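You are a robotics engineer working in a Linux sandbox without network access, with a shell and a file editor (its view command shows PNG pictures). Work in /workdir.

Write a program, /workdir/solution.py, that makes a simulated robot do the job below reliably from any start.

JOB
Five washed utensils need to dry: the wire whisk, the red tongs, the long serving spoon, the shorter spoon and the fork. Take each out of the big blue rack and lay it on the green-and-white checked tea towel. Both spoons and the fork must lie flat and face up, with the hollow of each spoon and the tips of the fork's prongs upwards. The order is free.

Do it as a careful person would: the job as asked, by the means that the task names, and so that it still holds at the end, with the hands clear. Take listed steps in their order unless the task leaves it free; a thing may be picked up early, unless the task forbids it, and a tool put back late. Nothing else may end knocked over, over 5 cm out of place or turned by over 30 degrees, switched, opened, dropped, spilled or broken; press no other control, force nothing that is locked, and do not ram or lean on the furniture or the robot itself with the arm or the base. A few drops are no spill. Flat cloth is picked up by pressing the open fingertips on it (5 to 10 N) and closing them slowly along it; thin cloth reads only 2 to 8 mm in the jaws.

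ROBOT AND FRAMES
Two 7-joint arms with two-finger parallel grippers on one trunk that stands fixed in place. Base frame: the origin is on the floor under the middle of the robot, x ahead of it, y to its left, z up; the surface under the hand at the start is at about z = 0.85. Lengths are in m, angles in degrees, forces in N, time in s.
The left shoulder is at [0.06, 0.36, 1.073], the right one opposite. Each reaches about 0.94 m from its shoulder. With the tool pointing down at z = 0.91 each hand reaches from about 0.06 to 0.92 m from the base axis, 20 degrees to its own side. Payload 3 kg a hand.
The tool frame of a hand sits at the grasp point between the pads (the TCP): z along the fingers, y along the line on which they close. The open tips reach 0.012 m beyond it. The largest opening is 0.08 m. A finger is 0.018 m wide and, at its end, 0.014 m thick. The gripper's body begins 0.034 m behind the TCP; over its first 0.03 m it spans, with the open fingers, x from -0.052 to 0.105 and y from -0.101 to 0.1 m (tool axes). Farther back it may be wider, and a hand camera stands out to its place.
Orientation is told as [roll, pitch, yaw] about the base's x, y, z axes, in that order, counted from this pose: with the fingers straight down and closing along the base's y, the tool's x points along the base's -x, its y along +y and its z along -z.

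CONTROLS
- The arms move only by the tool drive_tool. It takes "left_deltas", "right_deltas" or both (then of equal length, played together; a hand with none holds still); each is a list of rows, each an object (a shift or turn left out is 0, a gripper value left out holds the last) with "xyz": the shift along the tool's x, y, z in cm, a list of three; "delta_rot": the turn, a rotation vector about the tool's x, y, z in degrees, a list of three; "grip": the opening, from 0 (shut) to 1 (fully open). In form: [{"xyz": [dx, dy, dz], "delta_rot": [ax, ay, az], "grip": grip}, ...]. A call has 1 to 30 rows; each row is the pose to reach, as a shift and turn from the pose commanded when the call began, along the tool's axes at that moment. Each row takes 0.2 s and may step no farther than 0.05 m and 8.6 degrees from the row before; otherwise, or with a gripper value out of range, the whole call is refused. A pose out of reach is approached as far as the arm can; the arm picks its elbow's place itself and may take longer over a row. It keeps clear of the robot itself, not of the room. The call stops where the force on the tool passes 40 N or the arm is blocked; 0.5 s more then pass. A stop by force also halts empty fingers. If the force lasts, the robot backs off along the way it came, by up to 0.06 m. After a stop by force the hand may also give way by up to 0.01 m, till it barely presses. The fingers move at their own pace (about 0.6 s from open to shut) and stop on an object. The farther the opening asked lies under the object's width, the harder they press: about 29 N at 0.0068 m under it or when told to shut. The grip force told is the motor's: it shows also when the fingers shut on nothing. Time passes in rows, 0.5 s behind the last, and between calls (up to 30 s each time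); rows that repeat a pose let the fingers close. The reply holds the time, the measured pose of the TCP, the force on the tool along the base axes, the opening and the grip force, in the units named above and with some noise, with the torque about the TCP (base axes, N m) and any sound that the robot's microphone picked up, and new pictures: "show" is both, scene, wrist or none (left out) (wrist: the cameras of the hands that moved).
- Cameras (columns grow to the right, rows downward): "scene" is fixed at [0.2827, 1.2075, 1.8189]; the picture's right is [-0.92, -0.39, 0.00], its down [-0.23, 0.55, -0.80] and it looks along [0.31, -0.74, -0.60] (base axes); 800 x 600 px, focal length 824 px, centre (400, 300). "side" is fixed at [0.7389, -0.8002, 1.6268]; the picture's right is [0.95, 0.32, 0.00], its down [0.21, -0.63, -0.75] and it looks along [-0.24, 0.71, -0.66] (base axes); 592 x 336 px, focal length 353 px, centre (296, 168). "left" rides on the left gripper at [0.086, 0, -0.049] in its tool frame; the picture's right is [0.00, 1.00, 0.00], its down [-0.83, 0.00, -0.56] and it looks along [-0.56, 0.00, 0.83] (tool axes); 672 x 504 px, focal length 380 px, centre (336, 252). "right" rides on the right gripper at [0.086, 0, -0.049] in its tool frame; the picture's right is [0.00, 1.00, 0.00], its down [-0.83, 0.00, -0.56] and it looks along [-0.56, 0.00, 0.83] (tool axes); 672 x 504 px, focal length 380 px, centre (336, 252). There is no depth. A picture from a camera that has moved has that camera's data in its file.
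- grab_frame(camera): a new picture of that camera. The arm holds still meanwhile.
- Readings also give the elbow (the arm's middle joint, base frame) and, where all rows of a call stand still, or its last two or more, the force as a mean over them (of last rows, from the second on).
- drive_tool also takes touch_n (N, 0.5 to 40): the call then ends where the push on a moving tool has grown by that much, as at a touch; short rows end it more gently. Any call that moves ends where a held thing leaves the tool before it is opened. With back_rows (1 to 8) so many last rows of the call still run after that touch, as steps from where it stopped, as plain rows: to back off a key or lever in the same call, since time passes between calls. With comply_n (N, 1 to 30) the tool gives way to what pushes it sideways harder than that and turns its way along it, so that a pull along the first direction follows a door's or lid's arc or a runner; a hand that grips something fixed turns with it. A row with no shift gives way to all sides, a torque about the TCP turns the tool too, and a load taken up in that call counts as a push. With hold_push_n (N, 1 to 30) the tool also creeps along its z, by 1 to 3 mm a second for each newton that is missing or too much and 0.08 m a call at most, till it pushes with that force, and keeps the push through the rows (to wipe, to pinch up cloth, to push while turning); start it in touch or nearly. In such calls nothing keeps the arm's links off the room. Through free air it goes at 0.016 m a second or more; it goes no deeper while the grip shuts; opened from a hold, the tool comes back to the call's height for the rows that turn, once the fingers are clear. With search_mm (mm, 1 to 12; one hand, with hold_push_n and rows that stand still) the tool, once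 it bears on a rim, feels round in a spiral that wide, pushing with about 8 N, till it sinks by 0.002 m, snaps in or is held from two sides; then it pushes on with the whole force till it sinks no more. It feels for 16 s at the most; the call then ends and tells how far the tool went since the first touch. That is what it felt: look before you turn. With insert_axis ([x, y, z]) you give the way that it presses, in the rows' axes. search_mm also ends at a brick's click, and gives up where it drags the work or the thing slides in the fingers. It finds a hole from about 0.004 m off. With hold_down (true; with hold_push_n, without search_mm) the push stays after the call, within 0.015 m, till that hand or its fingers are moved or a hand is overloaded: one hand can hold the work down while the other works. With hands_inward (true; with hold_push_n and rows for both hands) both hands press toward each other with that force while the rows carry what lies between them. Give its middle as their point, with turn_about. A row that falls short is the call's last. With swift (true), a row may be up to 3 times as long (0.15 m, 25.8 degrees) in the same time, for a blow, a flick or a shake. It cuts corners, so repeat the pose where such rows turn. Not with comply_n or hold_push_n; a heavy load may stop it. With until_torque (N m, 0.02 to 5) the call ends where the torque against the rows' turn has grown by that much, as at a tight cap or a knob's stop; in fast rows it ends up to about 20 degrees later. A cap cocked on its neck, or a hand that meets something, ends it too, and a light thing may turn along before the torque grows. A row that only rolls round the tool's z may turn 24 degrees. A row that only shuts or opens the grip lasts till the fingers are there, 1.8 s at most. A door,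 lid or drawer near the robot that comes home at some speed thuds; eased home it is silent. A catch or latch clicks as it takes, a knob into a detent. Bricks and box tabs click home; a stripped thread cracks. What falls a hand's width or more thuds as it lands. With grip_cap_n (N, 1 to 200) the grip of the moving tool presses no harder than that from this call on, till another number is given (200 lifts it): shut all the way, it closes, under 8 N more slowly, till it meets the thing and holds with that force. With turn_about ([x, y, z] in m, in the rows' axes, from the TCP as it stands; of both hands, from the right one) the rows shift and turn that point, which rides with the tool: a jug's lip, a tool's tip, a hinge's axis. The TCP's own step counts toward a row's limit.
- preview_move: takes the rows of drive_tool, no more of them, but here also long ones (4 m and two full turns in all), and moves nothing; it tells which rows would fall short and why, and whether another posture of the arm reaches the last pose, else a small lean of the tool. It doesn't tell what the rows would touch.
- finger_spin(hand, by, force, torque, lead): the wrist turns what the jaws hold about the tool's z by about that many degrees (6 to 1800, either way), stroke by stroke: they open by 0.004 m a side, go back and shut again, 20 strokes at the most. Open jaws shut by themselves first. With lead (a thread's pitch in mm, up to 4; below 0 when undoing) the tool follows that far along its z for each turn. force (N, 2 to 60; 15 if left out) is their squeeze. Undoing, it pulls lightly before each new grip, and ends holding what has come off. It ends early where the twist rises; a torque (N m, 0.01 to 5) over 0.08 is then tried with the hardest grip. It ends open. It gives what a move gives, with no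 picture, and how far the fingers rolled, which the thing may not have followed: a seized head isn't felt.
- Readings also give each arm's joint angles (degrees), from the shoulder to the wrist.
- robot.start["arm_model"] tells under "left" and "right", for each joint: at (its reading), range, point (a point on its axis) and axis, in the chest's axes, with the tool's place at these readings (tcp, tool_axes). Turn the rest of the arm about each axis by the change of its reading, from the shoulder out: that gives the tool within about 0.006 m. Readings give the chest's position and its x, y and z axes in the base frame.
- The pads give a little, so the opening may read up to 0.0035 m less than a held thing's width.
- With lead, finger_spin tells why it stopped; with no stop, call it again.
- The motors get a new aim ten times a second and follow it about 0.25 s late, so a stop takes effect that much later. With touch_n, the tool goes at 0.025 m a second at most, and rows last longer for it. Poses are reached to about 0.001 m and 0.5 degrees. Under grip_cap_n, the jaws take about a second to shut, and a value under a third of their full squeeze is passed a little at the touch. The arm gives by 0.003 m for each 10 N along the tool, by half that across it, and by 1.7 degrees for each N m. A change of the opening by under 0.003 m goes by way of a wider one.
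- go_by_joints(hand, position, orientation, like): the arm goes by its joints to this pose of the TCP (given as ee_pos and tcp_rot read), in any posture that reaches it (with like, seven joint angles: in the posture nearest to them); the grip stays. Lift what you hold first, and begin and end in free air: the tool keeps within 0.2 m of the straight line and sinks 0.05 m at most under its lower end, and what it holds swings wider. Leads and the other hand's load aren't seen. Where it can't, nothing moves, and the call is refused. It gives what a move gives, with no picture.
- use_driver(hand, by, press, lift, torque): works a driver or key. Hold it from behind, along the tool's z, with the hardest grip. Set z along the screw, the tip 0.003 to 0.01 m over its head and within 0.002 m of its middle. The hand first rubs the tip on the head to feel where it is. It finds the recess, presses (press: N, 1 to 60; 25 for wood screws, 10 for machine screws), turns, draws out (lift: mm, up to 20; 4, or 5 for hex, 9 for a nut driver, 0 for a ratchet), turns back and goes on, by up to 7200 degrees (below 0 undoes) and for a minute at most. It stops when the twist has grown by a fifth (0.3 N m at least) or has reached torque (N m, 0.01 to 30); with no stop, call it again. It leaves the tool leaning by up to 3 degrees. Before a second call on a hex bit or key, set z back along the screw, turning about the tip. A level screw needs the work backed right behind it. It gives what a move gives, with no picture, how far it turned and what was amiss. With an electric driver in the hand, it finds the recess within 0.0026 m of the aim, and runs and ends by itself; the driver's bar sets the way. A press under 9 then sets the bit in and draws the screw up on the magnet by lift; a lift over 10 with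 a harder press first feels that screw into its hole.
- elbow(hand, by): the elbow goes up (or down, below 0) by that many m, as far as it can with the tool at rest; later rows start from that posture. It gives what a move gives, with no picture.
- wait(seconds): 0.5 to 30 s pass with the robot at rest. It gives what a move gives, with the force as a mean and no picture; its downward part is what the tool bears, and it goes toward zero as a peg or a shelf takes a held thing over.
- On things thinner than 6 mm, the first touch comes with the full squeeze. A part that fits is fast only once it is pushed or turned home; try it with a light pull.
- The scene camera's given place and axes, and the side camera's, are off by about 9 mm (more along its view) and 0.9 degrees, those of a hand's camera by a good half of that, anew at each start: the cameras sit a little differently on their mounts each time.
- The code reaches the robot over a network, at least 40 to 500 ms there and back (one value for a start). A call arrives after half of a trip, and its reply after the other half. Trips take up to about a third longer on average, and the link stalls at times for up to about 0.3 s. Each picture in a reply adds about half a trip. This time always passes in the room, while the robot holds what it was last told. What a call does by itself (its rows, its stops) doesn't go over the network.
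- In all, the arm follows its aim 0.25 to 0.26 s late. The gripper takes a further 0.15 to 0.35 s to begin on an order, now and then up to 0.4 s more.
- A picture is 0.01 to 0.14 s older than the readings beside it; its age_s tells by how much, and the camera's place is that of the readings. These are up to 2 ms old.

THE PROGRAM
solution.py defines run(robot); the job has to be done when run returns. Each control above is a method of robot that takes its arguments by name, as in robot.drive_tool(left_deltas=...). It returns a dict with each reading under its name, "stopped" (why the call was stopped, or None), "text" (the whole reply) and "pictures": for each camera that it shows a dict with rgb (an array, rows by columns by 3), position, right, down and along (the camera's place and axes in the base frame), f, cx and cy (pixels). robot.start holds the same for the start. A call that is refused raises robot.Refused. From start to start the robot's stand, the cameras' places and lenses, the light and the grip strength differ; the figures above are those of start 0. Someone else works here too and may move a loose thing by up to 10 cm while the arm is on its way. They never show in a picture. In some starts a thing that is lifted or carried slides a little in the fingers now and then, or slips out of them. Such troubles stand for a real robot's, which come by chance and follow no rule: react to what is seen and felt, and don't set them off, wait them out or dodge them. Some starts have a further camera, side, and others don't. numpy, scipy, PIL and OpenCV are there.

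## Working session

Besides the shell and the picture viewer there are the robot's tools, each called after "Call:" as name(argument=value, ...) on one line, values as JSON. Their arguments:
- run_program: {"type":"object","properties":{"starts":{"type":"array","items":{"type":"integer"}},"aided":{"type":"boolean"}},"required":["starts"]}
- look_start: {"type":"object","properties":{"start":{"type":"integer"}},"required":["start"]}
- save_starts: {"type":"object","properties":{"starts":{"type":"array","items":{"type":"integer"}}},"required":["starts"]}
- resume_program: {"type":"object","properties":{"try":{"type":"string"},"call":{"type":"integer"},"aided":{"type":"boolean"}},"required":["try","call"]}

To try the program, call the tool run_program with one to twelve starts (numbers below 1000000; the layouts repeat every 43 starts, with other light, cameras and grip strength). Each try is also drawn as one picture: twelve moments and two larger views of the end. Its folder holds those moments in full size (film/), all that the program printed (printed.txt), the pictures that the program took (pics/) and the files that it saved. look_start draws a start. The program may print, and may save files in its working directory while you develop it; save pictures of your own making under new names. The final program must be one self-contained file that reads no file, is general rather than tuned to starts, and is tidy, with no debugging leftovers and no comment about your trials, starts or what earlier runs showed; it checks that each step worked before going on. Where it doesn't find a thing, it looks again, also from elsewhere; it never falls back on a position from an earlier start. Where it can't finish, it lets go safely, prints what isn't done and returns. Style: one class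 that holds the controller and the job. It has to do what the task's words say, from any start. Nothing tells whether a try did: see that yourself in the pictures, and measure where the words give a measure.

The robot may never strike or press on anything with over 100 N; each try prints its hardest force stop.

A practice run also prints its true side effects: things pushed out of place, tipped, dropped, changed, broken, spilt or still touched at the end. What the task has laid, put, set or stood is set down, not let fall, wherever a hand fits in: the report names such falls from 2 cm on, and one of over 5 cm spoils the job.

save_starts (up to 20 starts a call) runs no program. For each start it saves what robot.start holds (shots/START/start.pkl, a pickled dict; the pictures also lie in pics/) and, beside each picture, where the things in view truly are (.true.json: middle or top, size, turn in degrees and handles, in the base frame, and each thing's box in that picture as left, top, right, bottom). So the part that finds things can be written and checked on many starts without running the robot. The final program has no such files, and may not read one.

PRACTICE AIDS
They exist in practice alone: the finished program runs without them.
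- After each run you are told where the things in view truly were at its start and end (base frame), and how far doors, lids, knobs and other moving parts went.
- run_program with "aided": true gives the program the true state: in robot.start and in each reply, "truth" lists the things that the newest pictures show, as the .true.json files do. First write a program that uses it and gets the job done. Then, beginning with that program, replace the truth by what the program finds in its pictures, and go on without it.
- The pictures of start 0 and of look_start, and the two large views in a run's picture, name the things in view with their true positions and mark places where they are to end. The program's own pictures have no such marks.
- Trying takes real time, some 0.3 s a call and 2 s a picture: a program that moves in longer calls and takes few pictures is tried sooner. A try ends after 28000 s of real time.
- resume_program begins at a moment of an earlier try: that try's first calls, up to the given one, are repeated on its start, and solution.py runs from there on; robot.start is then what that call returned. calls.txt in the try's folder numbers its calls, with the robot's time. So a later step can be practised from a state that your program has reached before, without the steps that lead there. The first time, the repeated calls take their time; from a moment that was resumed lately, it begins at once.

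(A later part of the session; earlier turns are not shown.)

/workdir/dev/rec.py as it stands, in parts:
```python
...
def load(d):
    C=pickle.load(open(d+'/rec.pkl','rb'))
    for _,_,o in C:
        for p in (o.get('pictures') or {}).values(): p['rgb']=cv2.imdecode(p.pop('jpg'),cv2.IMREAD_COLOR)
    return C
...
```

```bash
cd /workdir; sed -n 480,1000p dev/main.py
```

```text
        self.origin = None  # the tool pose at which the held utensil was gripped

    # ---- Moving ----
    def pose(self, hand="right"):
        position = np.array(self.state[hand + "_ee_pos"])
        roll, pitch, yaw = self.state[hand + "_tcp_rot"]
        return position, np.array([wrist_yaw(hand, position, yaw), pitch, roll])

    def opening(self, hand="right"):
        return self.state[hand + "_gripper_width"]

    def holds(self, name, hand="right"):
        return HELD_WIDTH[name][0] < self.opening(hand) < HELD_WIDTH[name][1]

    def settle(self):
        """Lets the arms come to rest, and goes on from where they are."""
        self.state = self.robot.wait(seconds=0.5)
        self.aim = {hand: self.pose(hand) for hand in REST}

    def move(self, position, angles=None, opening=None, step=0.045, hand="right", **options):
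        """Drives the tool straight to a pose; tells whether it got there without a stop."""
        start, start_angles = self.aim[hand]
        position = np.asarray(position, float)
        angles = start_angles if angles is None else np.array([wrist_yaw(hand, position, angles[0]), *angles[1:]])
        count = int(max(np.linalg.norm(position - start) / step, np.abs(angles - start_angles).sum() / 8.4)) + 1
        for shares in np.array_split(np.arange(1, count + 1) / count, (count - 1) // 30 + 1):
            origin, axes = self.aim[hand][0], rotation(self.aim[hand][1])
            path = [(start + share * (position - start), start_angles + share * (angles - start_angles)) for share in shares]
            rows = [{"xyz": (100 * (point - origin) @ axes).tolist(),
                     "delta_rot": Rotation.from_matrix(axes.T @ rotation(turn)).as_rotvec(degrees=True).tolist()}
                    for point, turn in path]
            if opening is not None:
                rows[0]["grip"] = min(opening / MAX_OPENING, 1.0)
            self.state = self.robot.drive_tool(**{hand + "_deltas": rows}, **options)
            self.aim[hand] = path[-1]
            stopped = self.state["stopped"]
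            if stopped or self.miss(hand, *path[-1]) > 0.012:
                self.settle()
                if stopped or self.miss(hand, *path[-1]) > 0.008:
                    return False
        return True

    def miss(self, hand, position, angles):
        """How far the tool is from a pose, with ten degrees counted like 17 mm."""
        here, turned = self.pose(hand)
        return np.linalg.norm(here - position) + 0.1 * Rotation.from_matrix(rotation(turned).T @ rotation(angles)).magnitude()

    def move_to_height(self, height, hand="right", **options):
        return self.move([*self.aim[hand][0][:2], height], hand=hand, **options)

    def rise(self, hand="right"):
        """Lifts the hand above the rack's rim; a lost load stops the arm once, so it tries twice."""
        top = in_reach(hand, [*self.aim[hand][0][:2], TRAVEL_Z], self.aim[hand][1])
        return any(self.aim[hand][0][2] > TRAVEL_Z - 0.01 or self.move(top, step=0.03, hand=hand) for _ in range(2))

    def travel(self, position, angles, opening=None, hand="right"):
        """Goes to a pose, or to above it if it is lower than the way over the rack's rim."""
        above = in_reach(hand, [*position[:2], max(position[2], TRAVEL_Z)], angles)
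        return self.rise(hand) and self.move(above, angles, opening, hand=hand)

    def set_fingers(self, opening, hand="right"):
        for _ in range(2):
            self.state = self.robot.drive_tool(**{hand + "_deltas": [{"grip": min(opening / MAX_OPENING, 1.0)}] * 2})
            if not self.state["stopped"]:
                return
            self.settle()

    def feel_down(self, lowest, force, hand="right"):
        """Lowers the tool slowly till it touches something; tells whether it did."""
        return not self.move_to_height(lowest, hand, step=0.001, touch_n=force)

    def release(self, opening, hand="right"):
        """Opens the fingers little by little and draws them up and away."""
        for width in np.arange(opening, self.opening(hand) + 0.003, -0.012)[::-1]:
            self.set_fingers(width, hand)
        self.move_to_height(self.aim[hand][0][2] + 0.025, hand, step=0.008)
        self.rise(hand)

    def let_go(self):
        """Puts back whatever a hand still holds, and raises the hands."""
        for hand in REST:
            if self.state[hand + "_grip_force"] > 3 and self.opening(hand) > 0.0008:
                if hand == "right" and self.aim[hand][0][2] > RACK_RIM_Z:
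                    if within(self.rack, self.origin[0]) > 0:
                        self.carry(*self.origin)
                    self.travel(*self.origin)
                elif hand == "left":
                    self.travel(self.towel[0], (self.towel[1] + 180, LEAN, 0), hand=hand)
                self.move_to_height(COUNTER_Z, hand, step=0.003, touch_n=3)
                self.release(self.opening(hand) + 0.025, hand)
            self.rise(hand)

    def park(self, hand):
        if np.linalg.norm(self.aim[hand][0] - REST[hand]) > 0.02:
            self.travel(REST[hand], (0, 0, 0), MAX_OPENING, hand)

    # ---- Looking ----
    def picture(self):
        """A new view from the right hand's camera, with the fingers blanked out."""
        self.settle()
        view = remount(make_view(self.robot.grab_frame(camera="right")["pictures"]["right"]), self.mount)
        position, angles = self.pose()
        slack = 0.002 if self.mount.any() else 0.012
        for side in (-1, 1):
            corners = [(x * (0.01 + slack), side * (self.opening() / 2 + y), z)
                       for x in (-1, 1) for z, outer in ((FINGERTIP + slack, 0.015), (-0.034, 0.032))
                       for y in (-slack, outer + slack)]
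            pixels = project(view, position + np.array(corners) @ rotation(angles).T)
            cv2.fillConvexPoly(view["colour"], cv2.convexHull(pixels.astype(np.int32)), (np.nan,) * 3)
        return view

    def look(self, target, offset, yaw):
        """A view of a point from this offset, or from as near to that as the arm reaches."""
        eye = target + offset
        for _ in range(4):
            position, angles = viewing_pose(target, eye, yaw)
            eye = eye + 0.7 * (in_reach("right", position, angles) - position)
        self.travel(*viewing_pose(target, eye, yaw), MAX_OPENING)
        return self.picture()

    def locate(self, what, height, channel):
        """Roughly where the large green or blue thing is; if the first pictures don't show it, looks along the counter."""
        views = [make_view(picture) for picture in self.robot.start["pictures"].values()]
        ahead = np.array([0.5, 0.0, height])
        for aside in (0.0, -0.35, 0.3, -0.65, None):
            found = [box for view in views if (box := outline([view], plane(ahead, 0, (0.5, 0.9), 0.002), channel))]
            if found:
                return max(found, key=lambda box: box[2].prod())[0]
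            if aside is None:
                raise RuntimeError(f"the {what} is nowhere to be seen")
            views = [self.look(ahead + [0, aside, 0], np.array([-0.1, 0, 0.42]), 0.0)]

    def map_towel(self, centre):
        """Looks at the towel from several sides, for the camera's mount and the towel's outline and folds."""
        out = azimuth("right", centre)
        stations = ((0, -0.04, 0.0, 0.0), (0, -0.14, 0.07, 0.04), (0, -0.14, -0.08, -0.04),
                    (70, -0.03, -0.08, 0.0), (140, -0.10, 0.06, 0.04), (140, 0.02, -0.04, -0.04))
        views = [self.look(centre + aim * heading(out + 90),
                           ahead * heading(out) + (aside - aim) * heading(out + 90) + [0, 0, 0.37], out + turn)
                 for turn, ahead, aside, aim in stations]
        if not self.mount.any():
            self.mount = fit_mount(views, centre)
            views = [remount(view, self.mount) for view in views]
        self.towel = outline(views, plane(centre, 0, (0.33, 0.33), 0.002), GREEN)
        if self.towel is None:
            raise RuntimeError("the towel's outline can't be made out")
        self.surface = relief(views, *self.towel[:2], self.towel[2] + [0.052, 0.028])
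        middle, yaw, half_size = outline(views, cv2.resize(self.surface, None, fx=2, fy=2), GREEN) or self.towel
        self.towel = np.array([*middle[:2], CLOTH_Z]), yaw, half_size
        self.spots = {}

    def view_rack(self, centre, turn=0.0):
        """Views into the rack from above and at a slant; they also give the rack's outline."""
        floor = np.array([*centre[:2], RACK_FLOOR_Z])
        views = [self.look(floor, [0, 0, 0.34] - 0.19 * heading(turn), turn),
                 self.look(floor, np.array([0, 0, 0.48]), 90 + turn)][::-1]
        rack = outline(views, plane(np.array([*centre[:2], RACK_RIM_Z]), 0, (0.36, 0.36), 0.002), BLUE)
        if rack is not None and np.abs(rack[2] - RACK_HALF_SIZE).max() < 0.012:
            self.rack = rack[0], rack[1], np.full(2, RACK_HALF_SIZE)
        return views

    def view_towel(self, turn=0.0):
        """Views of the towel and the counter round it, from above and at a slant."""
        centre, yaw, _ = self.towel
        return [self.look(centre, np.array([0, 0, 0.46]), yaw + 180 - turn),
                self.look(centre, [0, 0, 0.32] - 0.2 * heading(yaw + 90 - turn), yaw + 90 - turn)]

    def find_rack(self, centre):
        """Outlines the rack, and finds the utensils in it."""
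        for turn in (0.0, 90.0, -90.0):
            views = self.view_rack(centre, turn)
            if self.rack is not None:
                self.poses = {name: pose for name, (pose, _) in self.search_rack(views, list(SHAPES)).items()}
                return
            rough = outline(views, plane(centre, 0, (0.45, 0.45), 0.002), BLUE)
            centre = centre if rough is None else rough[0]
        raise RuntimeError("the rack's outline can't be made out")

    def missing(self):
        return [name for name in SHAPES if name not in self.poses]

    def search_rack(self, views, names):
        floor = np.array([*self.rack[0][:2], RACK_FLOOR_Z]), self.rack[1], self.rack[2] - RACK_WALL
        return search(views, names, floor, (0.008, 0.002, 0.001, 2, 0.5, 0), self.poses)

    def search_counter(self, views, names):
        return search(views, names, (*self.towel[:2], self.towel[2] + 0.08), (0.008, 0.003, 0.004, 2, 2, 5), self.poses)

    def survey(self):
        """Finds the utensils whose place isn't known: in the rack, else on the counter, and then from elsewhere."""
        lost = self.missing()
        if lost:
            self.poses = {name: pose for name, pose in self.poses.items() if within(self.rack, pose[:3]) < 0}
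        likely = {}
        for turn, in_rack in itertools.product((0.0, 90.0), (True, False)):
            if not self.missing():
                break
            found = (self.search_rack(self.view_rack(self.rack[0], turn), self.missing()) if in_rack
                     else self.search_counter(self.view_towel(turn), self.missing()))
            for name, (pose, score) in found.items():
                if score > SURE or in_rack and name not in self.lifted:
                    self.poses[name] = pose
                elif score > likely.get(name, (None, 0.0))[1]:
                    likely[name] = pose, score
        self.poses.update({name: likely[name][0] for name in self.missing() if name in likely})
        for name in lost:
            if name in self.poses and name in self.lifted and name in FACE_UP:
                self.inspect(name, from_sides=True)

    def still_there(self, name, view):
        """Tells whether the view shows the utensil where it was, and notes its exact pose; else forgets its place."""
        before = self.poses.pop(name)
        (pose, score), (_, shifted) = (refine([view], name, before, (along, 0.002, 0, 1, 0, 0)) for along in (0.003, 0.025))
        if (score > max(SEEN, shifted - 0.05) and abs((pose - before)[:3] @ heading(before[3] + 90)) < 0.006
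                and abs(pose[3] - before[3]) < 4):
            self.poses[name] = pose
        return name in self.poses

    def inspect(self, name, from_sides):
        """Looks how a utensil lies, from above and perhaps from its sides; forgets its place if it isn't there."""
        before = self.poses.pop(name)
        views = [self.look(before[:3], np.array([0, 0, 0.33]), self.towel[1] + 180)]
        starts, spread = [before], (0.005, 0.005, 0, 2, 0, 0)
        if from_sides:
            head = spine(name, before)[-20]
            for yaw in before[3] + np.array([90, -90]):
                out = azimuth("right", head)
                turned = out + np.clip(wrap(yaw - out, -135), -105, 190)
                views.append(self.look(head, [0, 0, 0.21] - 0.18 * heading(yaw), turned))
            starts, spread = both_faces(name, before, self.ground(before)), (0.005, 0.003, 0.003, 2, 2, 10)
        pose, score = max((refine(views, name, start, spread) for start in starts), key=lambda fit: fit[1])
        if score > SEEN:
            self.poses[name] = pose

    def is_done(self, name):
        """Whether the utensil was set down and is seen on the towel, flat and face up if it has to be."""
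        return (name in self.laid and name in self.poses
                and np.mean(within(self.towel, spine(name, self.poses[name])) > 0) > 0.8
                and (name not in FACE_UP or tilt(self.poses[name]) < MAX_TILT))

    # ---- Choosing ----
    def ground(self, pose):
        return RACK_FLOOR_Z if within(self.rack, pose[:3]) > 0 else CLOTH_Z

    def obstacles(self, name):
        return np.vstack([walls(self.rack)] + [skin(other, pose) for other, pose in self.poses.items() if other != name])

    def cover(self, name, pose, with_hand=False):
        """What the utensil, or it and the hand letting it go, takes up of the towel's grid: low down, and higher up."""
        low = distance_to(name, pose, self.surface)
        along, aside = ((self.surface - pose[:3]) @ heading(pose[3] + turn) for turn in (0, 90))
        if with_hand:
            ahead, aside = (along - GRIP_AT[name]) * (heading(pose[3]) @ heading(self.towel[1])), np.abs(aside)
            low = np.minimum(low, np.maximum(np.abs(ahead) - 0.01, aside - release_opening(name) / 2 - 0.014))
            high = np.maximum(np.abs(ahead + 0.025) - 0.035, aside - 0.101)
        else:
            strand = np.array(SHAPES[name][0]) / 1000
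            high = np.where(np.interp(along, strand[:, 0], strand[:, 2] + strand[:, 4]) > 0.036, low, 1.0)
        return np.float32(np.clip(1 - np.array([low, high]) / 0.007, 0, 1))

    def find_spots(self, name):
        """For each lane across the towel and either way round, the best pose for the utensil and its cost."""
        middle, yaw, half_size = self.towel
        lengthwise, sideways = np.gradient(self.surface[..., 2], 0.004)
        inside = within(self.towel, self.surface)
        unevenness = np.minimum(sideways ** 2 + 0.05 * lengthwise ** 2, 0.4) + 5 * (self.surface[..., 2] - COUNTER_Z)
        unevenness = np.where(inside > 0.008, unevenness, 0)
        unevenness = np.mean([cv2.dilate(unevenness, np.ones((1, cells))) for cells in (1, 5, 9)], axis=0)  # folds shift
        burden = NEEDS_LEVEL[name] * unevenness + np.clip(0.3 - 30 * inside, 0, 0.6)
        rack, spots = walls(self.rack), []
        for lane, facing in itertools.product(np.arange(0.012 - half_size[1], half_size[1] - 0.012, 0.004), (1, -1)):
            options = []
            for shift in (0.0, -0.015, 0.015, -0.03, 0.03):
                pose = np.array([*middle + lane * heading(yaw + 90) + shift * heading(yaw), yaw + 90 - 90 * facing, 0, 0])
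                grip = hand_pose(pose, GRIP_AT[name], facing)
                if reachable(*grip) and clearance(*grip, MAX_OPENING, rack) > 0.005:
                    cover = self.cover(name, pose)[0]
                    ends = 0.3 + ((self.surface - pose[:3]) @ heading(yaw) / sections(name)[:, 0].max()) ** 2
                    weight = ends * cover / np.maximum(cover.sum(axis=1, keepdims=True), 1)
                    options.append((np.average(burden, weights=weight) + 0.1 * abs(shift), facing, pose))
            spots += sorted(options, key=lambda option: option[0])[:1]
        if not spots:
            raise RuntimeError("the towel is out of reach")
        return spots

    def choose_spot(self, name, facing=None):
        """The pose for this utensil that leaves the best places for the others, and the way round to hold it."""
        names = [name] + [other for other in SHAPES if other != name and not self.is_done(other)]
        for other in set(names) - set(self.spots):
            self.spots[other] = self.find_spots(other)
        bare, handled = ([np.array([self.cover(other, pose, with_hand).ravel() for _, _, pose in self.spots[other]])
                          for other in names] for with_hand in (False, True))
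        taken = sum((self.cover(other, pose).ravel() for other, pose in self.poses.items() if other != name),
                    np.zeros(bare[0].shape[1]))
        costs = [np.array([cost for cost, _, _ in self.spots[other]]) + 0.004 * covers @ taken
                 for other, covers in zip(names, handled)]
        if facing is not None:
            costs[0] += [way != facing for _, way, _ in self.spots[name]]
        index = cheapest(costs, lambda earlier, later: 0.004 * bare[earlier] @ handled[later].T)[0]
        return self.spots[name][index][1:]

    def choose_grasp(self, name, facing):
        """The grasp with the most room: (tool position, angles, opening, place along the utensil, facing), or None."""
        pose, obstacles, options = self.poses[name], self.obstacles(name), []
        best = GRIP_AT[name] - HANDOVER_GAP * is_face_down(name, pose)
        for way, slide in itertools.product((1, -1), (0.0, -0.012, 0.012, -0.025, -0.04)):
            position, angles = hand_pose(np.array([*pose[:2], self.ground(pose), *pose[3:]]), best + slide, way)
            if not reachable(position, angles):
                continue
            for aside, play in itertools.product(np.arange(-0.028, 0.029, 0.004), (0.012, 0.008, 0.005)):
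                opening = 2 * (half_width(name, best + slide) + abs(aside) + play)
                spot = position + aside * heading(pose[3] + 90)
                if opening <= MAX_OPENING and (room := clearance(spot, angles, opening, obstacles)) > 0.002:
                    cost = 0.03 * NEEDS_LEVEL[name] * (way != facing) + 0.7 * abs(slide) + abs(aside) - play - 3 * min(room, 0.006)
                    options.append((cost, (spot, angles, opening, best + slide, way)))
        return min(options, key=lambda option: option[0])[1] if options else None

    def choose_pull(self, name):
        """The tool pose from which the shut fingers can draw the utensil away from the rack's wall, and how far."""
        pose, obstacles, options = self.poses[name], self.obstacles(name), []
        (middle, yaw, _), ground, own = self.rack, self.ground(pose), skin(name, pose)
        outward = max((yaw + turn for turn in (0, 90, 180, 270)), key=lambda way: (pose[:3] - middle) @ heading(way))
        to_wall = outward + 180 * (within(self.rack, pose[:3]) < 0)
        for pitch, slide, behind in itertools.product((-10, -18, -25), (0.0, -0.02, 0.02, -0.045, -0.07),
                                                      (0.016, 0.01, 0.0)):
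            along = GRIP_AT[name] + slide
            reach = behind + half_width(name, along) if behind else 0.003
            position = np.array([*pose[:2], ground + tip_depth(pitch) + 0.001]) + along * heading(pose[3])
            position, angles = position + reach * heading(to_wall), np.array([to_wall, pitch, 0.0])
            way = max(0.125 - abs(within(self.rack, position) - RACK_WALL / 2), 0.03) + reach
            if (reachable(position, angles) and clearance(position, angles, None, own) > 0.002
                    and all(clearance(position - share * way * heading(to_wall), angles, 0.0, obstacles) > 0.001
                            for share in (0.0, 0.3, 0.6))):
                options.append((0.2 * abs(slide) - 2 * behind - 0.0003 * pitch, (position, angles, way)))
        return min(options, key=lambda option: option[0])[1] if options else None

    # ---- The job ----
    def pull_clear(self, name, position, angles, way):
        """Sets the shut fingers behind or on a utensil that lies too near a wall, and draws it away."""
        del self.poses[name]
        if not (self.travel(position, angles, 0.0) and self.move_to_height(position[2] + 0.09)):
            return
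        self.settle()
        if self.move(position + [0, 0, 0.004], angles, step=0.003, touch_n=2.5):
            self.feel_down(position[2] - 0.004, 2.5)
        if self.aim["right"][0][2] < position[2] + 0.002:
            self.move_to_height(self.aim["right"][0][2] + 0.002)
            self.move(self.aim["right"][0] - way * heading(angles[0]), step=0.005, touch_n=5)
        elif self.aim["right"][0][2] < position[2] + 0.032:
            self.move(self.aim["right"][0] - 0.03 * heading(angles[0]), step=0.003, hold_push_n=2.5)
            self.settle()

    def pick(self, name, facing):
        """Grips the utensil and lifts it; gives the place along it and the way round that it is held."""
        position, angles, _, _, facing = self.choose_grasp(name, facing)
        if not (self.travel(position, angles, MAX_OPENING) and self.move(position + [0, 0, 0.07], angles, step=0.02)
                and self.still_there(name, self.picture())):
            return None
        grasp = self.choose_grasp(name, facing)
        if grasp is None or grasp[4] != facing:
            return None
        position, angles, opening, along, _ = grasp
        if not (self.move(position + [0, 0, 0.06], angles, opening, step=0.003)
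                and self.move(position + [0, 0, 0.005], angles, step=0.005, touch_n=4)):
            return None
        if self.feel_down(position[2] - 0.006, 2.5):
            self.move_to_height(self.aim["right"][0][2] + (0.0015 if within(self.rack, position) > 0 else 0.003))
        self.origin = self.aim["right"]
        self.laid.discard(name)
        self.set_fingers(0.0)
        if self.opening() > 0.0008:
            self.lifted.add(name)
        if not self.holds(name):
            return None
        lifted = self.move_to_height(position[2] + 0.02, step=0.005) and self.rise()
        return (along, facing) if lifted and self.holds(name) else None

    def carry(self, position, angles):
        """Takes what the right hand holds to above a point, high over the rack's rim."""
        here = self.aim["right"][0]
        if within(self.rack, here) > 0 or within(self.rack, position) > 0:
            above = here if within(self.rack, here) > 0 else self.towel[0]
            return self.move([*above[:2], CARRY_Z]) and self.move([*position[:2], CARRY_Z], angles)
        return self.move([*position[:2], CARRY_Z], angles)

    def turn_over(self, name, along, facing):
        """Passes the face-down utensil to the left hand, which takes it from its other side."""
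        pose, (gripped, gripped_angles) = self.poses[name], self.origin
        in_hand = rotation(gripped_angles).T @ frame(np.array([*pose[:5], 180.0]))
        offset = (pose[:3] - gripped) @ rotation(gripped_angles) * [1, 0, 1]
        giving = np.array([180.0 - LEAN, 0.0, -90.0])
        grip, grip_angles = hand_pose(np.array([0, 0, -0.003, 0, 0, 0]), along + HANDOVER_GAP, facing)
        position = MEETING + rotation(giving) @ (offset + in_hand @ grip)
        axes = rotation(giving) @ in_hand @ rotation(grip_angles)
        taking = Rotation.from_matrix(axes @ TOOL_DOWN).as_euler("ZYX", degrees=True)
        if not (self.move(MEETING + [0, -0.05, 0]) and self.move(MEETING, giving) and self.holds(name)
                and self.move(position - 0.12 * axes[:, 2] + [0, 0, 0.05], (180, 0, 0), 0.04, hand="left")
                and self.move(position - 0.05 * axes[:, 2], taking, hand="left")):
            return False
        self.settle()
        if self.move(MEETING, giving) and self.move(position, taking, step=0.004, hand="left", touch_n=4):
            self.set_fingers(0.0, "left")
        giver, way = ("right", rotation(giving)[:, 2]) if self.holds(name, "left") else ("left", axes[:, 2])
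        self.set_fingers(0.04, giver)
        self.move(self.aim[giver][0] - 0.08 * way, step=0.015, hand=giver)
        self.park(giver)
        return self.holds(name, "left")

    def set_down(self, name, along, facing, hand):
        """Carries the held utensil to its place on the towel and lets it go there; tells whether that worked."""
        _, pose = self.choose_spot(name, facing)
        position, angles = hand_pose(pose, along, facing)
        if not (self.travel(position, angles, hand=hand) and self.holds(name, hand)
                and self.move(position + [0, 0, 0.07], angles, step=0.03, hand=hand) and self.holds(name, hand)):
            return False
        self.settle()
        self.move(position + [0, 0, 0.006], angles, step=0.005, hand=hand, touch_n=3)
        for force in (2.5, 5, 9):
            touched = self.feel_down(position[2] - 0.01, force, hand)
            if not touched or self.aim[hand][0][2] < position[2] + 0.008:
                break
        if not (touched and self.holds(name, hand)):
            return False
        self.move_to_height(self.aim[hand][0][2] + 0.001, hand)
        self.release(release_opening(name), hand)
        self.poses[name] = pose
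        return True

    def transfer(self, name, facing):
        """Takes one utensil to the towel and looks at the result."""
        hold, hand = self.pick(name, facing), "right"
        angles = self.towel[1] + 180, LEAN, 0
        done = hold and (within(self.rack, self.origin[0]) < 0 or self.carry(self.rack[0], angles) and self.holds(name))
        done = done and self.carry(self.towel[0], angles) and self.holds(name)
        if done and is_face_down(name, self.poses[name]):
            done = self.turn_over(name, *hold)
            hold, hand = (hold[0] + HANDOVER_GAP, hold[1]), "left"
        done = done and self.set_down(name, *hold, hand)
        self.let_go()
        self.park("left")
        if done:
            self.laid.add(name)
            self.inspect(name, from_sides=False)
        else:
            self.poses.pop(name, None)

    def next_step(self, tries):
        """Moves the first utensil that can be gripped, else makes room round one; tells whether there was one."""
        waiting = sorted((name for name in SHAPES if name in self.poses and not self.is_done(name) and tries[name] < MAX_TRIES),
                         key=lambda name: tries[name] // 2)
        for name in waiting:
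            if self.choose_grasp(name, 1):
                tries[name] += 1
                self.transfer(name, self.choose_spot(name)[0])
                return True
        for name in waiting:
            if pull := self.choose_pull(name):
                tries[name] += 1
                self.pull_clear(name, *pull)
                return True
        return False

    def work(self):
        self.park("left")
        rack = self.locate("rack", RACK_RIM_Z, BLUE)
        self.map_towel(self.locate("towel", CLOTH_Z, GREEN))
        self.find_rack(rack)
        tries = dict.fromkeys(SHAPES, 0)
        for _ in range(3):
            self.survey()
            while self.next_step(tries):
                self.survey()
            for name in filter(self.is_done, SHAPES):
                self.inspect(name, from_sides=name in FACE_UP)
            if all(map(self.is_done, SHAPES)):
                return

    def run(self):
        try:
            self.work()
        except (RuntimeError, self.robot.Refused) as trouble:
            print("Stopped early:", trouble)
        self.let_go()
        self.park("right")
        left = [name for name in SHAPES if not self.is_done(name)]
        print("Not laid on the towel: " + ", ".join(left) if left else "All five utensils lie on the towel.")


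def run(robot):
    DryingJob(robot).run()
```

```bash
cd /workdir; cat dev/harness.py; cat dev/build.sh; cat dev/exp3.py; cat dev/brief.py; cat dev/rec.py; cat dev/pc.py; nproc
```

```text
# ======== practice harness ========
import pickle as _pk, time as _time, traceback as _tb
np.set_printoptions(precision=4, suppress=True, linewidth=200)
_R = [None]; LIMIT = [1100]
def log(*a):
    with open('log.txt', 'a') as f: print(f'[{len(_R[0].calls) - 1 if _R[0] else 0}]', *a, file=f)
def _short(x):
    if isinstance(x, np.ndarray): return np.array2string(x.round(3) if x.shape != (6,) else np.append(x[:3].round(4), x[3:].round(1)), separator=',').replace(' ', '')
    if isinstance(x, dict): return '{' + ' '.join(f'{k}:{_short(v)}' for k, v in x.items()) + '}' if 'colour' not in x else 'view'
    if isinstance(x, (list, tuple)): return '(' + ' '.join(map(_short, x)) + ')'
    return f'{x:.4g}' if isinstance(x, float) else str(x)
class _Rec:
    def __init__(s, robot):
        s._r = robot; s.start = robot.start; s.Refused = robot.Refused; s.calls = [('start', {}, robot.start)]; s.truth = {}; s.notes = []
        s.see(robot.start)
    def see(s, out):
        for t in out.get('truth') or []:
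            if t['name'] in SHAPES or 'towel' in t['name'] or 'rack' in t['name']:
                o = s.truth.get(t['name'])
                held = out.get('right_grip_force', 9) > 3 and out.get('right_gripper_width', 1) > 0.002 and out.get('right_ee_pos') and np.linalg.norm(np.subtract(out['right_ee_pos'], t['centre'])) < 0.08
                if o and not (held and abs(o.get('tilt', 0) - t.get('tilt', 0)) < 4) and (np.abs(np.subtract(o['centre'], t['centre'])).max() > 0.004 or abs(wrap(o.get('yaw',0) - t.get('yaw',0))) > 3 or abs(o.get('tilt',0) - t.get('tilt',0)) > 4):
                    log('  TRUTH', t['name'], o['centre'], o.get('yaw',0), '->', t['centre'], t.get('yaw',0), 'tilt', t.get('tilt',0))
                s.truth[t['name']] = t
    def __getattr__(s, name):
        def call(**kw):
            out = getattr(s._r, name)(**kw); s.calls.append((name, kw, out)); s.see(out)
            if out.get('clock', 0) > LIMIT[0]: raise KeyError('practice run too long')
            if out.get('stopped'): log('  STOP', out['stopped'].split(': ')[-1][:36], out['right_ee_pos'], out['right_ft_force'], out['right_gripper_width'])
            return out
        return call
def _wrap(owner, name):
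    fn = getattr(owner, name) if owner else globals()[name]
    def inner(*a, **k):
        t = _time.process_time(); out = fn(*a, **k)
        extra = ''
        if owner: extra = f'z={a[0].pose()[0][2]:.4f} w={a[0].opening():.4f}'
        if name == 'map_towel': extra = _short(a[0].towel) + _short(a[0].mount * 1000)
        if name == 'search': extra = ' '.join(f'{k}:{v[1]:.2f}' for k, v in out.items()); _R[0].notes.append((len(_R[0].calls), name, {}, out)); log(name, extra, '|', _short({k: v[0] for k, v in out.items()})); return out
        if name == 'find_rack': extra = _short(a[0].rack)
        if name == 'inspect': extra = str(a[0].is_done(a[1]))
        log(name, _short([x for x in a if isinstance(x, (str, int, float))]), '->', _short(out), extra, f'{_time.process_time() - t:.1f}s')
        _R[0].notes.append((len(_R[0].calls), name, {k: v for k, v in vars(a[0]).items() if k in ('mount', 'rack', 'towel')} if owner else {}, dict(a[0].poses) if owner else {}))
        return out
    setattr(owner, name, inner) if owner else globals().__setitem__(name, inner)
for _n in 'map_towel find_rack choose_spot pick set_down inspect turn_over pull_clear choose_pull'.split():
    if hasattr(DryingJob, _n): _wrap(DryingJob, _n)
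_wrap(None, 'search')
_refine = refine
def refine(views, name, pose, spread, *a, **k):
    out = _refine(views, name, pose, spread, *a, **k)
    import sys
    if sys._getframe(1).f_code.co_name in ('still_there', 'inspect') or sys._getframe(2).f_code.co_name in ('still_there', 'inspect'):
        t = _R[0].truth.get(name)
        log('  fit', name, _short(out), *(['true', t['centre'], t['yaw'], t['tilt']] if t else []))
    return out
_run = run
def run(robot):
    rec = _R[0] = _Rec(robot); t0 = _time.process_time()
    try: _run(rec)
    except Exception: log(_tb.format_exc()); raise
    finally:
        log('END', 'clock', [o['clock'] for _, _, o in rec.calls if 'clock' in o][-1], 'cpu', round(_time.process_time() - t0), {n: rec.truth[n]['tilt'] for n in SHAPES if n in rec.truth})
        for _, _, out in rec.calls:
            for p in (out.get('pictures') or {}).values():
                p['jpg'] = cv2.imencode('.jpg', p['rgb'], [cv2.IMWRITE_JPEG_QUALITY, 98, cv2.IMWRITE_JPEG_SAMPLING_FACTOR, cv2.IMWRITE_JPEG_SAMPLING_FACTOR_444])[1]; del p['rgb']
        _pk.dump(rec.calls, open('rec.pkl', 'wb')); _pk.dump(rec.notes, open('notes.pkl', 'wb'))
#!/bin/sh
cd /workdir
if [ "$1" = final ]; then cp dev/main.py solution.py; else cat dev/main.py dev/harness.py $1 > solution.py; fi

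# practice: drop the spoons and the fork on purpose, with the hand rolled, and let the program recover
def _run(robot):
    LIMIT[0] = 1500
    job = DryingJob(robot); rng = np.random.default_rng(int(abs(robot.start['right_ee_pos'][0]) * 1e4))
    drops = {'fork': 1, 'serving spoon': 1, 'spoon': 1}; pick = job.pick
    def dropping(name, facing):
        hold = pick(name, facing)
        if hold and drops.get(name, 0) > 0:
            drops[name] -= 1
            p, a = job.aim['right']; roll = rng.choice([-1, 1]) * rng.uniform(55, 85)
            job.move([*p[:2], CARRY_Z]); job.move([*(p[:2] + job.rack[0][:2]) / 2, CARRY_Z], (a[0] + rng.uniform(-20, 20), 0, roll))
            log('DROP', name, roll); job.set_fingers(0.05); job.settle(); job.move(job.aim['right'][0], a)
            return None
        return hold
    job.pick = dropping
    job.run()
import sys,glob,re
for d in sorted(glob.glob('runs/'+sys.argv[1]+'_*')):
    L=open(d+'/log.txt').read().splitlines(); print('==',d[5:],L[-1][:150]); n=0
    for l in L:
        m=re.search(r'TRUTH (.*?) \[(.*?)\] (\S+) -> \[(.*?)\] (\S+) tilt (\S+)',l); show=False
        if m:
            a,b=[list(map(float,m[i].split(','))) for i in (2,4)]
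            show=max(abs(x-y) for x,y in zip(a,b))>0.012 or float(m[6])>8
        elif 'STOP' in l: show='changed by as' not in l
        elif re.search(r'\] (pick|set_down|turn_over).*-> (None|False)|\] (pull_clear|turn_over|choose_pull)|Traceback|Error',l) or ('] search' in l and int(l[1:l.index(']')])>30) or ('] inspect' in l and 'False' in l.split('->')[1]): show=True
        if show:
            n+=1
            if n<=int(sys.argv[2] if len(sys.argv)>2 else 14): print('  ',re.sub(r' +',' ',l)[:140])
    if n>14: print('   ...',n,'lines')
import pickle,cv2,numpy as np
def load(d):
    C=pickle.load(open(d+'/rec.pkl','rb'))
    for _,_,o in C:
        for p in (o.get('pictures') or {}).values(): p['rgb']=cv2.imdecode(p.pop('jpg'),cv2.IMREAD_COLOR)
    return C
def pics(d):
    out=[]; last=None
    for i,(n,kw,o) in enumerate(load(d)):
        if n=='grab_frame':
            p=o['pictures'][kw['camera']]; p.update(call=i,cam=kw['camera'],state=last,truth={t['name']:t for t in o.get('truth') or []}); out.append(p)
        elif 'right_ee_pos' in o: last=o
    return out
def views(d):
    "list of (call, view, state, truth so far)"
    import main
    N=pickle.load(open(d+'/notes.pkl','rb')); info=[n[2] for n in N if n[2].get('rack') is not None]
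    info=info[0] if info else dict(mount=np.zeros(6),rack=None,towel=None)
    out=[]; last=None; T={}
    for i,(n,kw,o) in enumerate(load(d)):
        T=dict(T,**{t['name']:t for t in o.get('truth') or []})
        if n=='grab_frame':
            class R:
                start=last
                def wait(**k): return last
                def grab_frame(**k): return o
            j=main.DryingJob(R); j.mount=info['mount']; v=j.picture(); v.update(call=i,state=last,truth=T,rgb=o['pictures']['right']['rgb']); out.append(v)
        elif 'right_ee_pos' in o: last=o
    return out,info
def tpose(T,n,z=None):
    import main
    t=T[n]; c=np.array(t['centre'][:2])
    if n=='tongs': c=c-0.014*main.heading(t['yaw']+90)[:2]
    return np.array([*c,z or (0.863 if t['centre'][2]>0.869 and n!='whisk' or t['centre'][2]>0.886 else 0.851),t['yaw'],0,0])
def draw(view, name, pose, im, col=(0,255,255)):
    from main import sections,frame,project
    shape=sections(name); A=frame(pose); mid=pose[:3]+shape[:,:3]@A.T
    n=np.cross(A[:,0],mid-view['position']); n/=np.linalg.norm(n,axis=1,keepdims=True)
    e=np.linalg.norm(n@A[:,1:]*shape[:,3:5],axis=1,keepdims=True); k=im.shape[1]/view['colour'].shape[1]
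    for sg in (-1,1):
        for p in (project(view,mid+sg*n*e)+0.5)*k:
            if abs(p).max()<5000: cv2.circle(im,(int(p[0]),int(p[1])),1,col,-1)
# montage by (run, call): python3 dev/pc.py cols run:call ...
import sys; sys.path.insert(0,'dev')
from rec import *
cols=int(sys.argv[1]); ims=[]; w=min(672,1700//cols); cache={}
for a in sys.argv[2:]:
    d,c=a.split(':'); P=cache.setdefault(d,None) or pics('runs/'+d); cache[d]=P
    p=min(P,key=lambda p:abs(p['call']-int(c)))
    im=cv2.resize(p['rgb'],(w,w*3//4),interpolation=cv2.INTER_AREA)[:,:,::-1].copy(); cv2.putText(im,f"{d} c{p['call']}",(5,20),0,0.6,(0,255,255),2); ims.append(im)
while len(ims)%cols: ims.append(ims[0]*0)
cv2.imwrite('dev/v.png',np.vstack([np.hstack(ims[i:i+cols]) for i in range(0,len(ims),cols)]))
2
```

```bash
cd /workdir; awk -F'[][]' '$2>=150 && $2<=260' runs/014_start16/log.txt | cut -c1-190 | grep -v "  fit" | head -50; sed -n 200,222p runs/014_start16/calls.txt | cut -c1-200
```

```text
[157]   STOP the force on the tool changed by as  [0.4912, -0.4895, 0.8773] [0.5, -0.3, 0.1] 0.0331
[162] pick (serving spoon -1) -> (0.012 -1) z=1.0180 w=0.0091 0.5s
[164]   TRUTH serving spoon [0.491, -0.483, 1.146] -91.0 -> [0.484, -0.488, 1.149] -80.0 tilt 72
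[164] DROP serving spoon -70.94274386164325
[165]   TRUTH serving spoon [0.484, -0.488, 1.149] -80.0 -> [0.478, -0.405, 0.87] -157.0 tilt 171
[173] search serving spoon:0.77 spoon:0.63 | {serving spoon:[0.4866,-0.4044,0.8555,204.1,0.3,0.] spoon:[0.4185,-0.4799,0.8606,269.2,0.8,0.]}
[183] inspect (serving spoon) -> None False 0.6s
[183] choose_spot (serving spoon) -> (-1 [0.4576,0.1153,0.854,185.6,0.,0.]) z=1.0545 w=0.0801 0.3s
[190]   STOP the force on the tool changed by as  [0.4933, -0.4004, 0.8773] [-0.6, 0.2, -0.5] 0.0365
[195] pick (serving spoon -1) -> (-0.021 1) z=1.0202 w=0.0104 0.4s
[201]   TRUTH serving spoon [0.46, -0.049, 1.092] 5.0 -> [0.463, 0.01, 1.098] -4.0 tilt 83
[211] turn_over (serving spoon -0.021 1) -> False z=1.0997 w=0.0106 0.1s
[213]   TRUTH serving spoon [0.486, 0.015, 1.149] -3.0 -> [0.486, -0.024, 1.146] -15.0 tilt 91
[219]   TRUTH serving spoon [0.485, -0.026, 1.134] -15.0 -> [0.593, 0.04, 0.876] -141.0 tilt 12
[220]   TRUTH serving spoon [0.593, 0.04, 0.876] -141.0 -> [0.593, 0.041, 0.876] -140.0 tilt 17
[227] search serving spoon:0.57 spoon:0.76 | {serving spoon:[0.2628,-0.4961,0.8815,89.2,-6.8,180.] spoon:[0.4182,-0.4791,0.8604,269.4,1.6,0.]}
[233] search serving spoon:0.46 | {serving spoon:[0.5943,-0.2447,0.8767,181.2,-9.2,168.3]}
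[239] search serving spoon:0.49 | {serving spoon:[0.356,-0.7126,0.8835,181.3,-6.9,180.]}
[245] search serving spoon:0.45 | {serving spoon:[0.5931,0.0363,0.8684,220.1,-6.8,15.8]}
[256] inspect (serving spoon) -> None False 0.7s
[256] choose_spot (spoon) -> (1 [0.4234,0.1561,0.854,5.6,0.,0.]) z=1.0559 w=0.0800 0.3s
200 394.5 s drive_tool
201 399.5 s drive_tool
202 404.6 s drive_tool
203 407.9 s drive_tool
204 409.0 s wait
205 409.8 s drive_tool
206 413.0 s drive_tool
207 414.4 s drive_tool
208 416.0 s drive_tool
209 418.0 s drive_tool
210 421.8 s drive_tool
211 425.6 s drive_tool
212 426.6 s drive_tool
213 427.9 s drive_tool
214 429.0 s wait
215 429.8 s drive_tool
216 430.9 s wait
217 432.5 s drive_tool
218 433.7 s wait
219 434.9 s drive_tool
220 436.3 s drive_tool
221 437.7 s drive_tool
222 444.7 s drive_tool
```

```bash
cd /workdir; cat > dev/calls.py <<'E'
import sys,pickle,numpy as np
C=pickle.load(open('runs/'+sys.argv[1]+'/rec.pkl','rb'))
for i in range(int(sys.argv[2]),int(sys.argv[3])+1):
    n,kw,o=C[i]
    hs=[h for h in ('right','left') if h+'_deltas' in kw] or ['right']
    s=' '.join(f"{h[0]}:{np.round(o[h+'_ee_pos'],3).tolist()} {np.round(o[h+'_tcp_rot']).astype(int).tolist()} w{o[h+'_gripper_width']:.4f} F{np.round(o[h+'_ft_force']).astype(int).tolist()}" for h in hs if h+'_ee_pos' in o)
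    print(i,n[:5],{k:(len(v) if isinstance(v,list) else v) for k,v in kw.items()},s.replace(', ',','),(o.get('stopped') or '')[:60], ('SOUND '+str(o.get('sound'))) if o.get('sound') else '')
E
python3 dev/calls.py 014_start16 198 220; python3 - <<'E'
import pickle
C=pickle.load(open('/workdir/runs/014_start16/rec.pkl','rb'))
print(C[207][2]['text']); print(C[219][2]['text']); print(C[219][2].keys())
E
```

```text
198 drive {'right_deltas': 1} r:[0.488,-0.501,1.151] [0,15,-174] w0.0104 F[-1,0,-2]  
199 drive {'right_deltas': 12} r:[0.464,0.007,1.15] [0,15,-174] w0.0104 F[-1,0,-2]  
200 drive {'right_deltas': 2} r:[0.445,-0.05,1.101] [0,15,-174] w0.0104 F[0,-1,-1]  
201 drive {'right_deltas': 15} r:[0.447,0.001,1.099] [-90,0,165] w0.0104 F[0,0,0]  
202 drive {'left_deltas': 22} l:[0.463,0.125,1.151] [0,0,-180] w0.0399 F[0,1,0]  
203 drive {'left_deltas': 12} l:[0.477,0.057,1.101] [90,0,-170] w0.0399 F[-1,0,0]  
204 wait {'seconds': 0.5} r:[0.448,0.001,1.099] [-90,0,165] w0.0104 F[-1,0,-2]  
205 drive {'right_deltas': 1} r:[0.45,-0.0,1.1] [-90,0,165] w0.0104 F[0,-1,-1]  
206 drive {'left_deltas': 13, 'touch_n': 4} l:[0.486,0.008,1.099] [90,0,-171] w0.0399 F[-1,0,0]  
207 drive {'left_deltas': 2} l:[0.484,0.007,1.099] [90,0,-171] w0.0000 F[0,0,1]  
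208 drive {'left_deltas': 2} l:[0.484,0.007,1.099] [90,0,-171] w0.0400 F[-1,0,0]  
209 drive {'left_deltas': 6} l:[0.471,0.087,1.1] [90,0,-171] w0.0400 F[0,0,0]  
210 drive {'left_deltas': 16} l:[0.41,0.318,1.175] [45,0,-86] w0.0801 F[0,0,0]  
211 drive {'left_deltas': 16} l:[0.351,0.55,1.251] [0,0,0] w0.0801 F[0,0,1]  
212 drive {'right_deltas': 2} r:[0.471,0.005,1.15] [-90,0,165] w0.0106 F[-1,0,-1]  
213 drive {'right_deltas': 30} r:[0.469,-0.03,1.148] [-82,1,153] w0.0106 F[0,0,0]  
214 wait {'seconds': 0.5} r:[0.469,-0.03,1.148] [-82,1,153] w0.0106 F[0,0,0]  
215 drive {'right_deltas': 28} r:[0.468,-0.033,1.146] [-82,1,153] w0.0106 F[0,1,-1]  
216 wait {'seconds': 0.5} r:[0.469,-0.033,1.146] [-82,1,153] w0.0106 F[-1,0,0]  
217 drive {'right_deltas': 25, 'touch_n': 3} r:[0.468,-0.032,1.137] [-81,1,154] w0.0106 F[-1,0,-1]  
218 wait {'seconds': 0.5} r:[0.468,-0.032,1.137] [-81,1,154] w0.0106 F[1,0,-2]  
219 drive {'right_deltas': 2} r:[0.468,-0.032,1.137] [-81,1,154] w0.0236 F[0,0,0]  
220 drive {'right_deltas': 2} r:[0.468,-0.032,1.137] [-81,1,154] w0.0357 F[-1,0,0]  
clock: 414.4
left_ee_pos: [0.4842, 0.0074, 1.0988]
left_tcp_rot: [89.9, 0.0, -170.9]
left_ft_force: [0.3, 0.5, 0.9]
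left_mean force: [0.19, 0.1, -0.07]
left_wrist_torque: [0.01, 0.03, -0.01]
left_gripper_width: 0.0
left_grip_force: 28.7
left_joint angles: [121.8, -87.1, -87.0, 150.2, -0.4, -11.2, -175.5]
left_elbow: [0.2971, 0.5817, 1.0938]
right_ee_pos: [0.4494, 0.0, 1.0996]
right_tcp_rot: [-89.9, 0.0, 164.9]
right_ft_force: [0.1, 0.3, -0.8]
right_mean force: [0.12, -0.08, -0.76]
right_wrist_torque: [-0.03, 0.07, 0.01]
right_gripper_width: 0.0106
right_grip_force: 37.2
right_joint angles: [125.3, -79.6, -90.9, 155.9, -15.7, -27.7, -158.6]
right_elbow: [0.3069, -0.5655, 1.1258]
left joints allow a turn about the tool's z of: [190.0, -360.0]
chest position: [-0.0002, 0.0001, 1.073]
chest axes: [[1.0, 0.0, 0.0], [0.0, 1.0, 0.0], [0.0, 0.0, 1.0]]
clock: 434.9
left_ee_pos: [0.3507, 0.5506, 1.2509]
left_tcp_rot: [0.2, 0.0, -0.3]
left_ft_force: [0.0, 0.2, -0.2]
left_mean force: [-0.07, -0.08, -0.08]
left_wrist_torque: [-0.03, -0.03, -0.07]
left_gripper_width: 0.0801
left_grip_force: 0.2
left_joint angles: [-71.2, -42.5, 24.7, 126.3, 16.3, 93.1, -51.8]
left_elbow: [0.0422, 0.2012, 1.3584]
right_ee_pos: [0.4681, -0.032, 1.1367]
right_tcp_rot: [-81.2, 1.2, 153.5]
right_ft_force: [0.5, -0.3, 0.2]
right_mean force: [-0.04, 0.31, -0.33]
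right_wrist_torque: [0.03, -0.03, 0.0]
right_gripper_width: 0.0236
right_grip_force: 0.0
right_joint angles: [118.0, -60.7, -77.3, 157.7, 3.6, -32.7, -153.1]
right_elbow: [0.2561, -0.559, 1.242]
right joints allow a turn about the tool's z of: [280.0, -80.0]
chest position: [-0.0002, 0.0001, 1.073]
chest axes: [[1.0, 0.0, 0.0], [0.0, 1.0, 0.0], [0.0, 0.0, 1.0]]
dict_keys(['stopped', 'text', 'clock', 'left_ee_pos', 'left_tcp_rot', 'left_ft_force', 'left_mean force', 'left_wrist_torque', 'left_gripper_width', 'left_grip_force', 'left_joint angles', 'left_elbow', 'right_ee_pos', 'right_tcp_rot', 'right_ft_force', 'right_mean force', 'right_wrist_torque', 'right_gripper_width', 'right_grip_force', 'right_joint angles', 'right_elbow', "right joints allow a turn about the tool's z of", 'chest position', 'chest axes', 'truth', 'pictures'])
```

```bash
cd /workdir; ls runs/014_start16 runs/014_start16/film; python3 - <<'E'
import pickle,numpy as np
C=pickle.load(open('/workdir/runs/014_start16/rec.pkl','rb'))
for i in (190,195,199,201,204,205,206,207,208,209,212):
    print(i,[t for t in C[i][2].get('truth',[]) if t['name']=='serving spoon'])
for h in ('right',):
    for j in C[0][2]['arm_model'][h]['joints'] if 'joints' in C[0][2]['arm_model'][h] else C[0][2]['arm_model'][h].items(): print(j)
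E
python3 dev/calls.py 014_start16 186 198
```

```text
runs/014_start16:
calls.txt
film
film.png
log.txt
notes.pkl
pics
printed.txt
rec.pkl
solution.py

runs/014_start16/film:
00_0s.png
01_41s.png
02_96s.png
03_126s.png
04_185s.png
05_264s.png
06_370s.png
07_516s.png
08_715s.png
09_839s.png
10_990s.png
11_1156s.png
190 [{'name': 'serving spoon', 'centre': [0.478, -0.405, 0.87], 'size': [0.268, 0.057, 0.021], 'yaw': -157.0, 'tilt': 171, 'foot_top_z': [0.843, 0.898], 'handles': [[0.513, -0.391, 0.867]]}]
195 [{'name': 'serving spoon', 'centre': [0.477, -0.406, 1.012], 'size': [0.268, 0.057, 0.021], 'yaw': -158.0, 'tilt': 171, 'foot_top_z': [0.984, 1.039], 'handles': [[0.512, -0.392, 1.008]]}]
199 [{'name': 'serving spoon', 'centre': [0.48, 0.008, 1.142], 'size': [0.268, 0.057, 0.021], 'yaw': 5.0, 'tilt': 171, 'foot_top_z': [1.116, 1.168], 'handles': [[0.442, 0.004, 1.139]]}]
201 [{'name': 'serving spoon', 'centre': [0.463, 0.01, 1.098], 'size': [0.268, 0.057, 0.021], 'yaw': -4.0, 'tilt': 83, 'foot_top_z': [1.067, 1.13], 'handles': [[0.425, 0.012, 1.099]]}]
204 [{'name': 'serving spoon', 'centre': [0.463, 0.01, 1.098], 'size': [0.268, 0.057, 0.021], 'yaw': -4.0, 'tilt': 83, 'foot_top_z': [1.066, 1.13], 'handles': [[0.425, 0.012, 1.099]]}]
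205 [{'name': 'serving spoon', 'centre': [0.465, 0.009, 1.099], 'size': [0.268, 0.057, 0.021], 'yaw': -5.0, 'tilt': 83, 'foot_top_z': [1.067, 1.131], 'handles': [[0.428, 0.012, 1.1]]}]
206 [{'name': 'serving spoon', 'centre': [0.465, 0.009, 1.099], 'size': [0.268, 0.057, 0.021], 'yaw': -5.0, 'tilt': 83, 'foot_top_z': [1.067, 1.131], 'handles': [[0.427, 0.012, 1.1]]}]
207 [{'name': 'serving spoon', 'centre': [0.465, 0.01, 1.099], 'size': [0.268, 0.057, 0.021], 'yaw': -3.0, 'tilt': 83, 'foot_top_z': [1.064, 1.133], 'handles': [[0.428, 0.011, 1.1]]}]
208 [{'name': 'serving spoon', 'centre': [0.465, 0.01, 1.099], 'size': [0.268, 0.057, 0.021], 'yaw': -3.0, 'tilt': 83, 'foot_top_z': [1.064, 1.133], 'handles': [[0.428, 0.011, 1.1]]}]
209 [{'name': 'serving spoon', 'centre': [0.465, 0.01, 1.099], 'size': [0.268, 0.057, 0.021], 'yaw': -3.0, 'tilt': 83, 'foot_top_z': [1.064, 1.133], 'handles': [[0.428, 0.011, 1.1]]}]
212 [{'name': 'serving spoon', 'centre': [0.486, 0.015, 1.149], 'size': [0.268, 0.057, 0.021], 'yaw': -3.0, 'tilt': 83, 'foot_top_z': [1.115, 1.183], 'handles': [[0.449, 0.016, 1.15]]}]
('at', [2.42, -31.16, 0.44, 130.33, 0.23, 80.85, 2.76])
('range', [[-164.0, 164.0], [-99.0, 99.0], [-164.0, 164.0], [6.0, 174.0], [-164.0, 164.0], [-33.0, 179.0], [-209.0, 119.0]])
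('point', [[0.06, -0.36, 0.0], [0.06, -0.36, 0.0], [-0.1034, -0.3669, 0.2704], [-0.0329, -0.3633, 0.3131], [0.3589, -0.3441, 0.3334], [0.3589, -0.3441, 0.3334], [0.4468, -0.3398, 0.2263]])
('axis', [[0.0, 0.0, 1.0], [-0.0423, 0.9991, 0.0], [-0.517, -0.0219, 0.8557], [-0.0488, 0.9988, -0.0039], [0.9861, 0.0476, -0.1593], [-0.0482, 0.9988, 0.0], [-0.0003, 0.0, -1.0]])
('slides', [False, False, False, False, False, False, False])
('tcp', [0.4467, -0.3399, 0.1263])
('tool_axes', [[-1.0, 0.0, 0.0003], [0.0, 1.0, 0.0], [-0.0003, 0.0, -1.0]])
186 wait {'seconds': 0.5} r:[0.495,-0.4,0.95] [0,15,24] w0.0801 F[1,0,0]  
187 grab_ {'camera': 'right'}   
188 drive {'right_deltas': 5} r:[0.493,-0.4,0.937] [0,15,22] w0.0365 F[0,0,0]  
189 drive {'right_deltas': 12, 'touch_n': 4} r:[0.493,-0.4,0.88] [0,15,22] w0.0365 F[0,0,0]  
190 drive {'right_deltas': 12, 'touch_n': 2.5} r:[0.493,-0.4,0.877] [0,15,22] w0.0365 F[-1,0,0] stopped in row 7 (right hand): the force on the tool changed 
191 wait {'seconds': 0.5} r:[0.493,-0.4,0.877] [0,15,22] w0.0365 F[0,0,0]  
192 drive {'right_deltas': 1} r:[0.493,-0.401,0.879] [0,15,22] w0.0365 F[0,-1,1]  
193 drive {'right_deltas': 2} r:[0.493,-0.401,0.879] [0,15,22] w0.0104 F[0,0,1]  
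194 drive {'right_deltas': 4} r:[0.493,-0.402,0.898] [0,15,22] w0.0104 F[1,0,-1]  
195 drive {'right_deltas': 5} r:[0.491,-0.401,1.02] [0,15,22] w0.0104 F[0,-1,-1]  
196 drive {'right_deltas': 3} r:[0.492,-0.401,1.149] [0,15,22] w0.0104 F[0,0,-1]  
197 drive {'right_deltas': 20} r:[0.488,-0.5,1.151] [0,15,-174] w0.0104 F[-1,0,-2]  
198 drive {'right_deltas': 1} r:[0.488,-0.501,1.151] [0,15,-174] w0.0104 F[-1,0,-2]  
```

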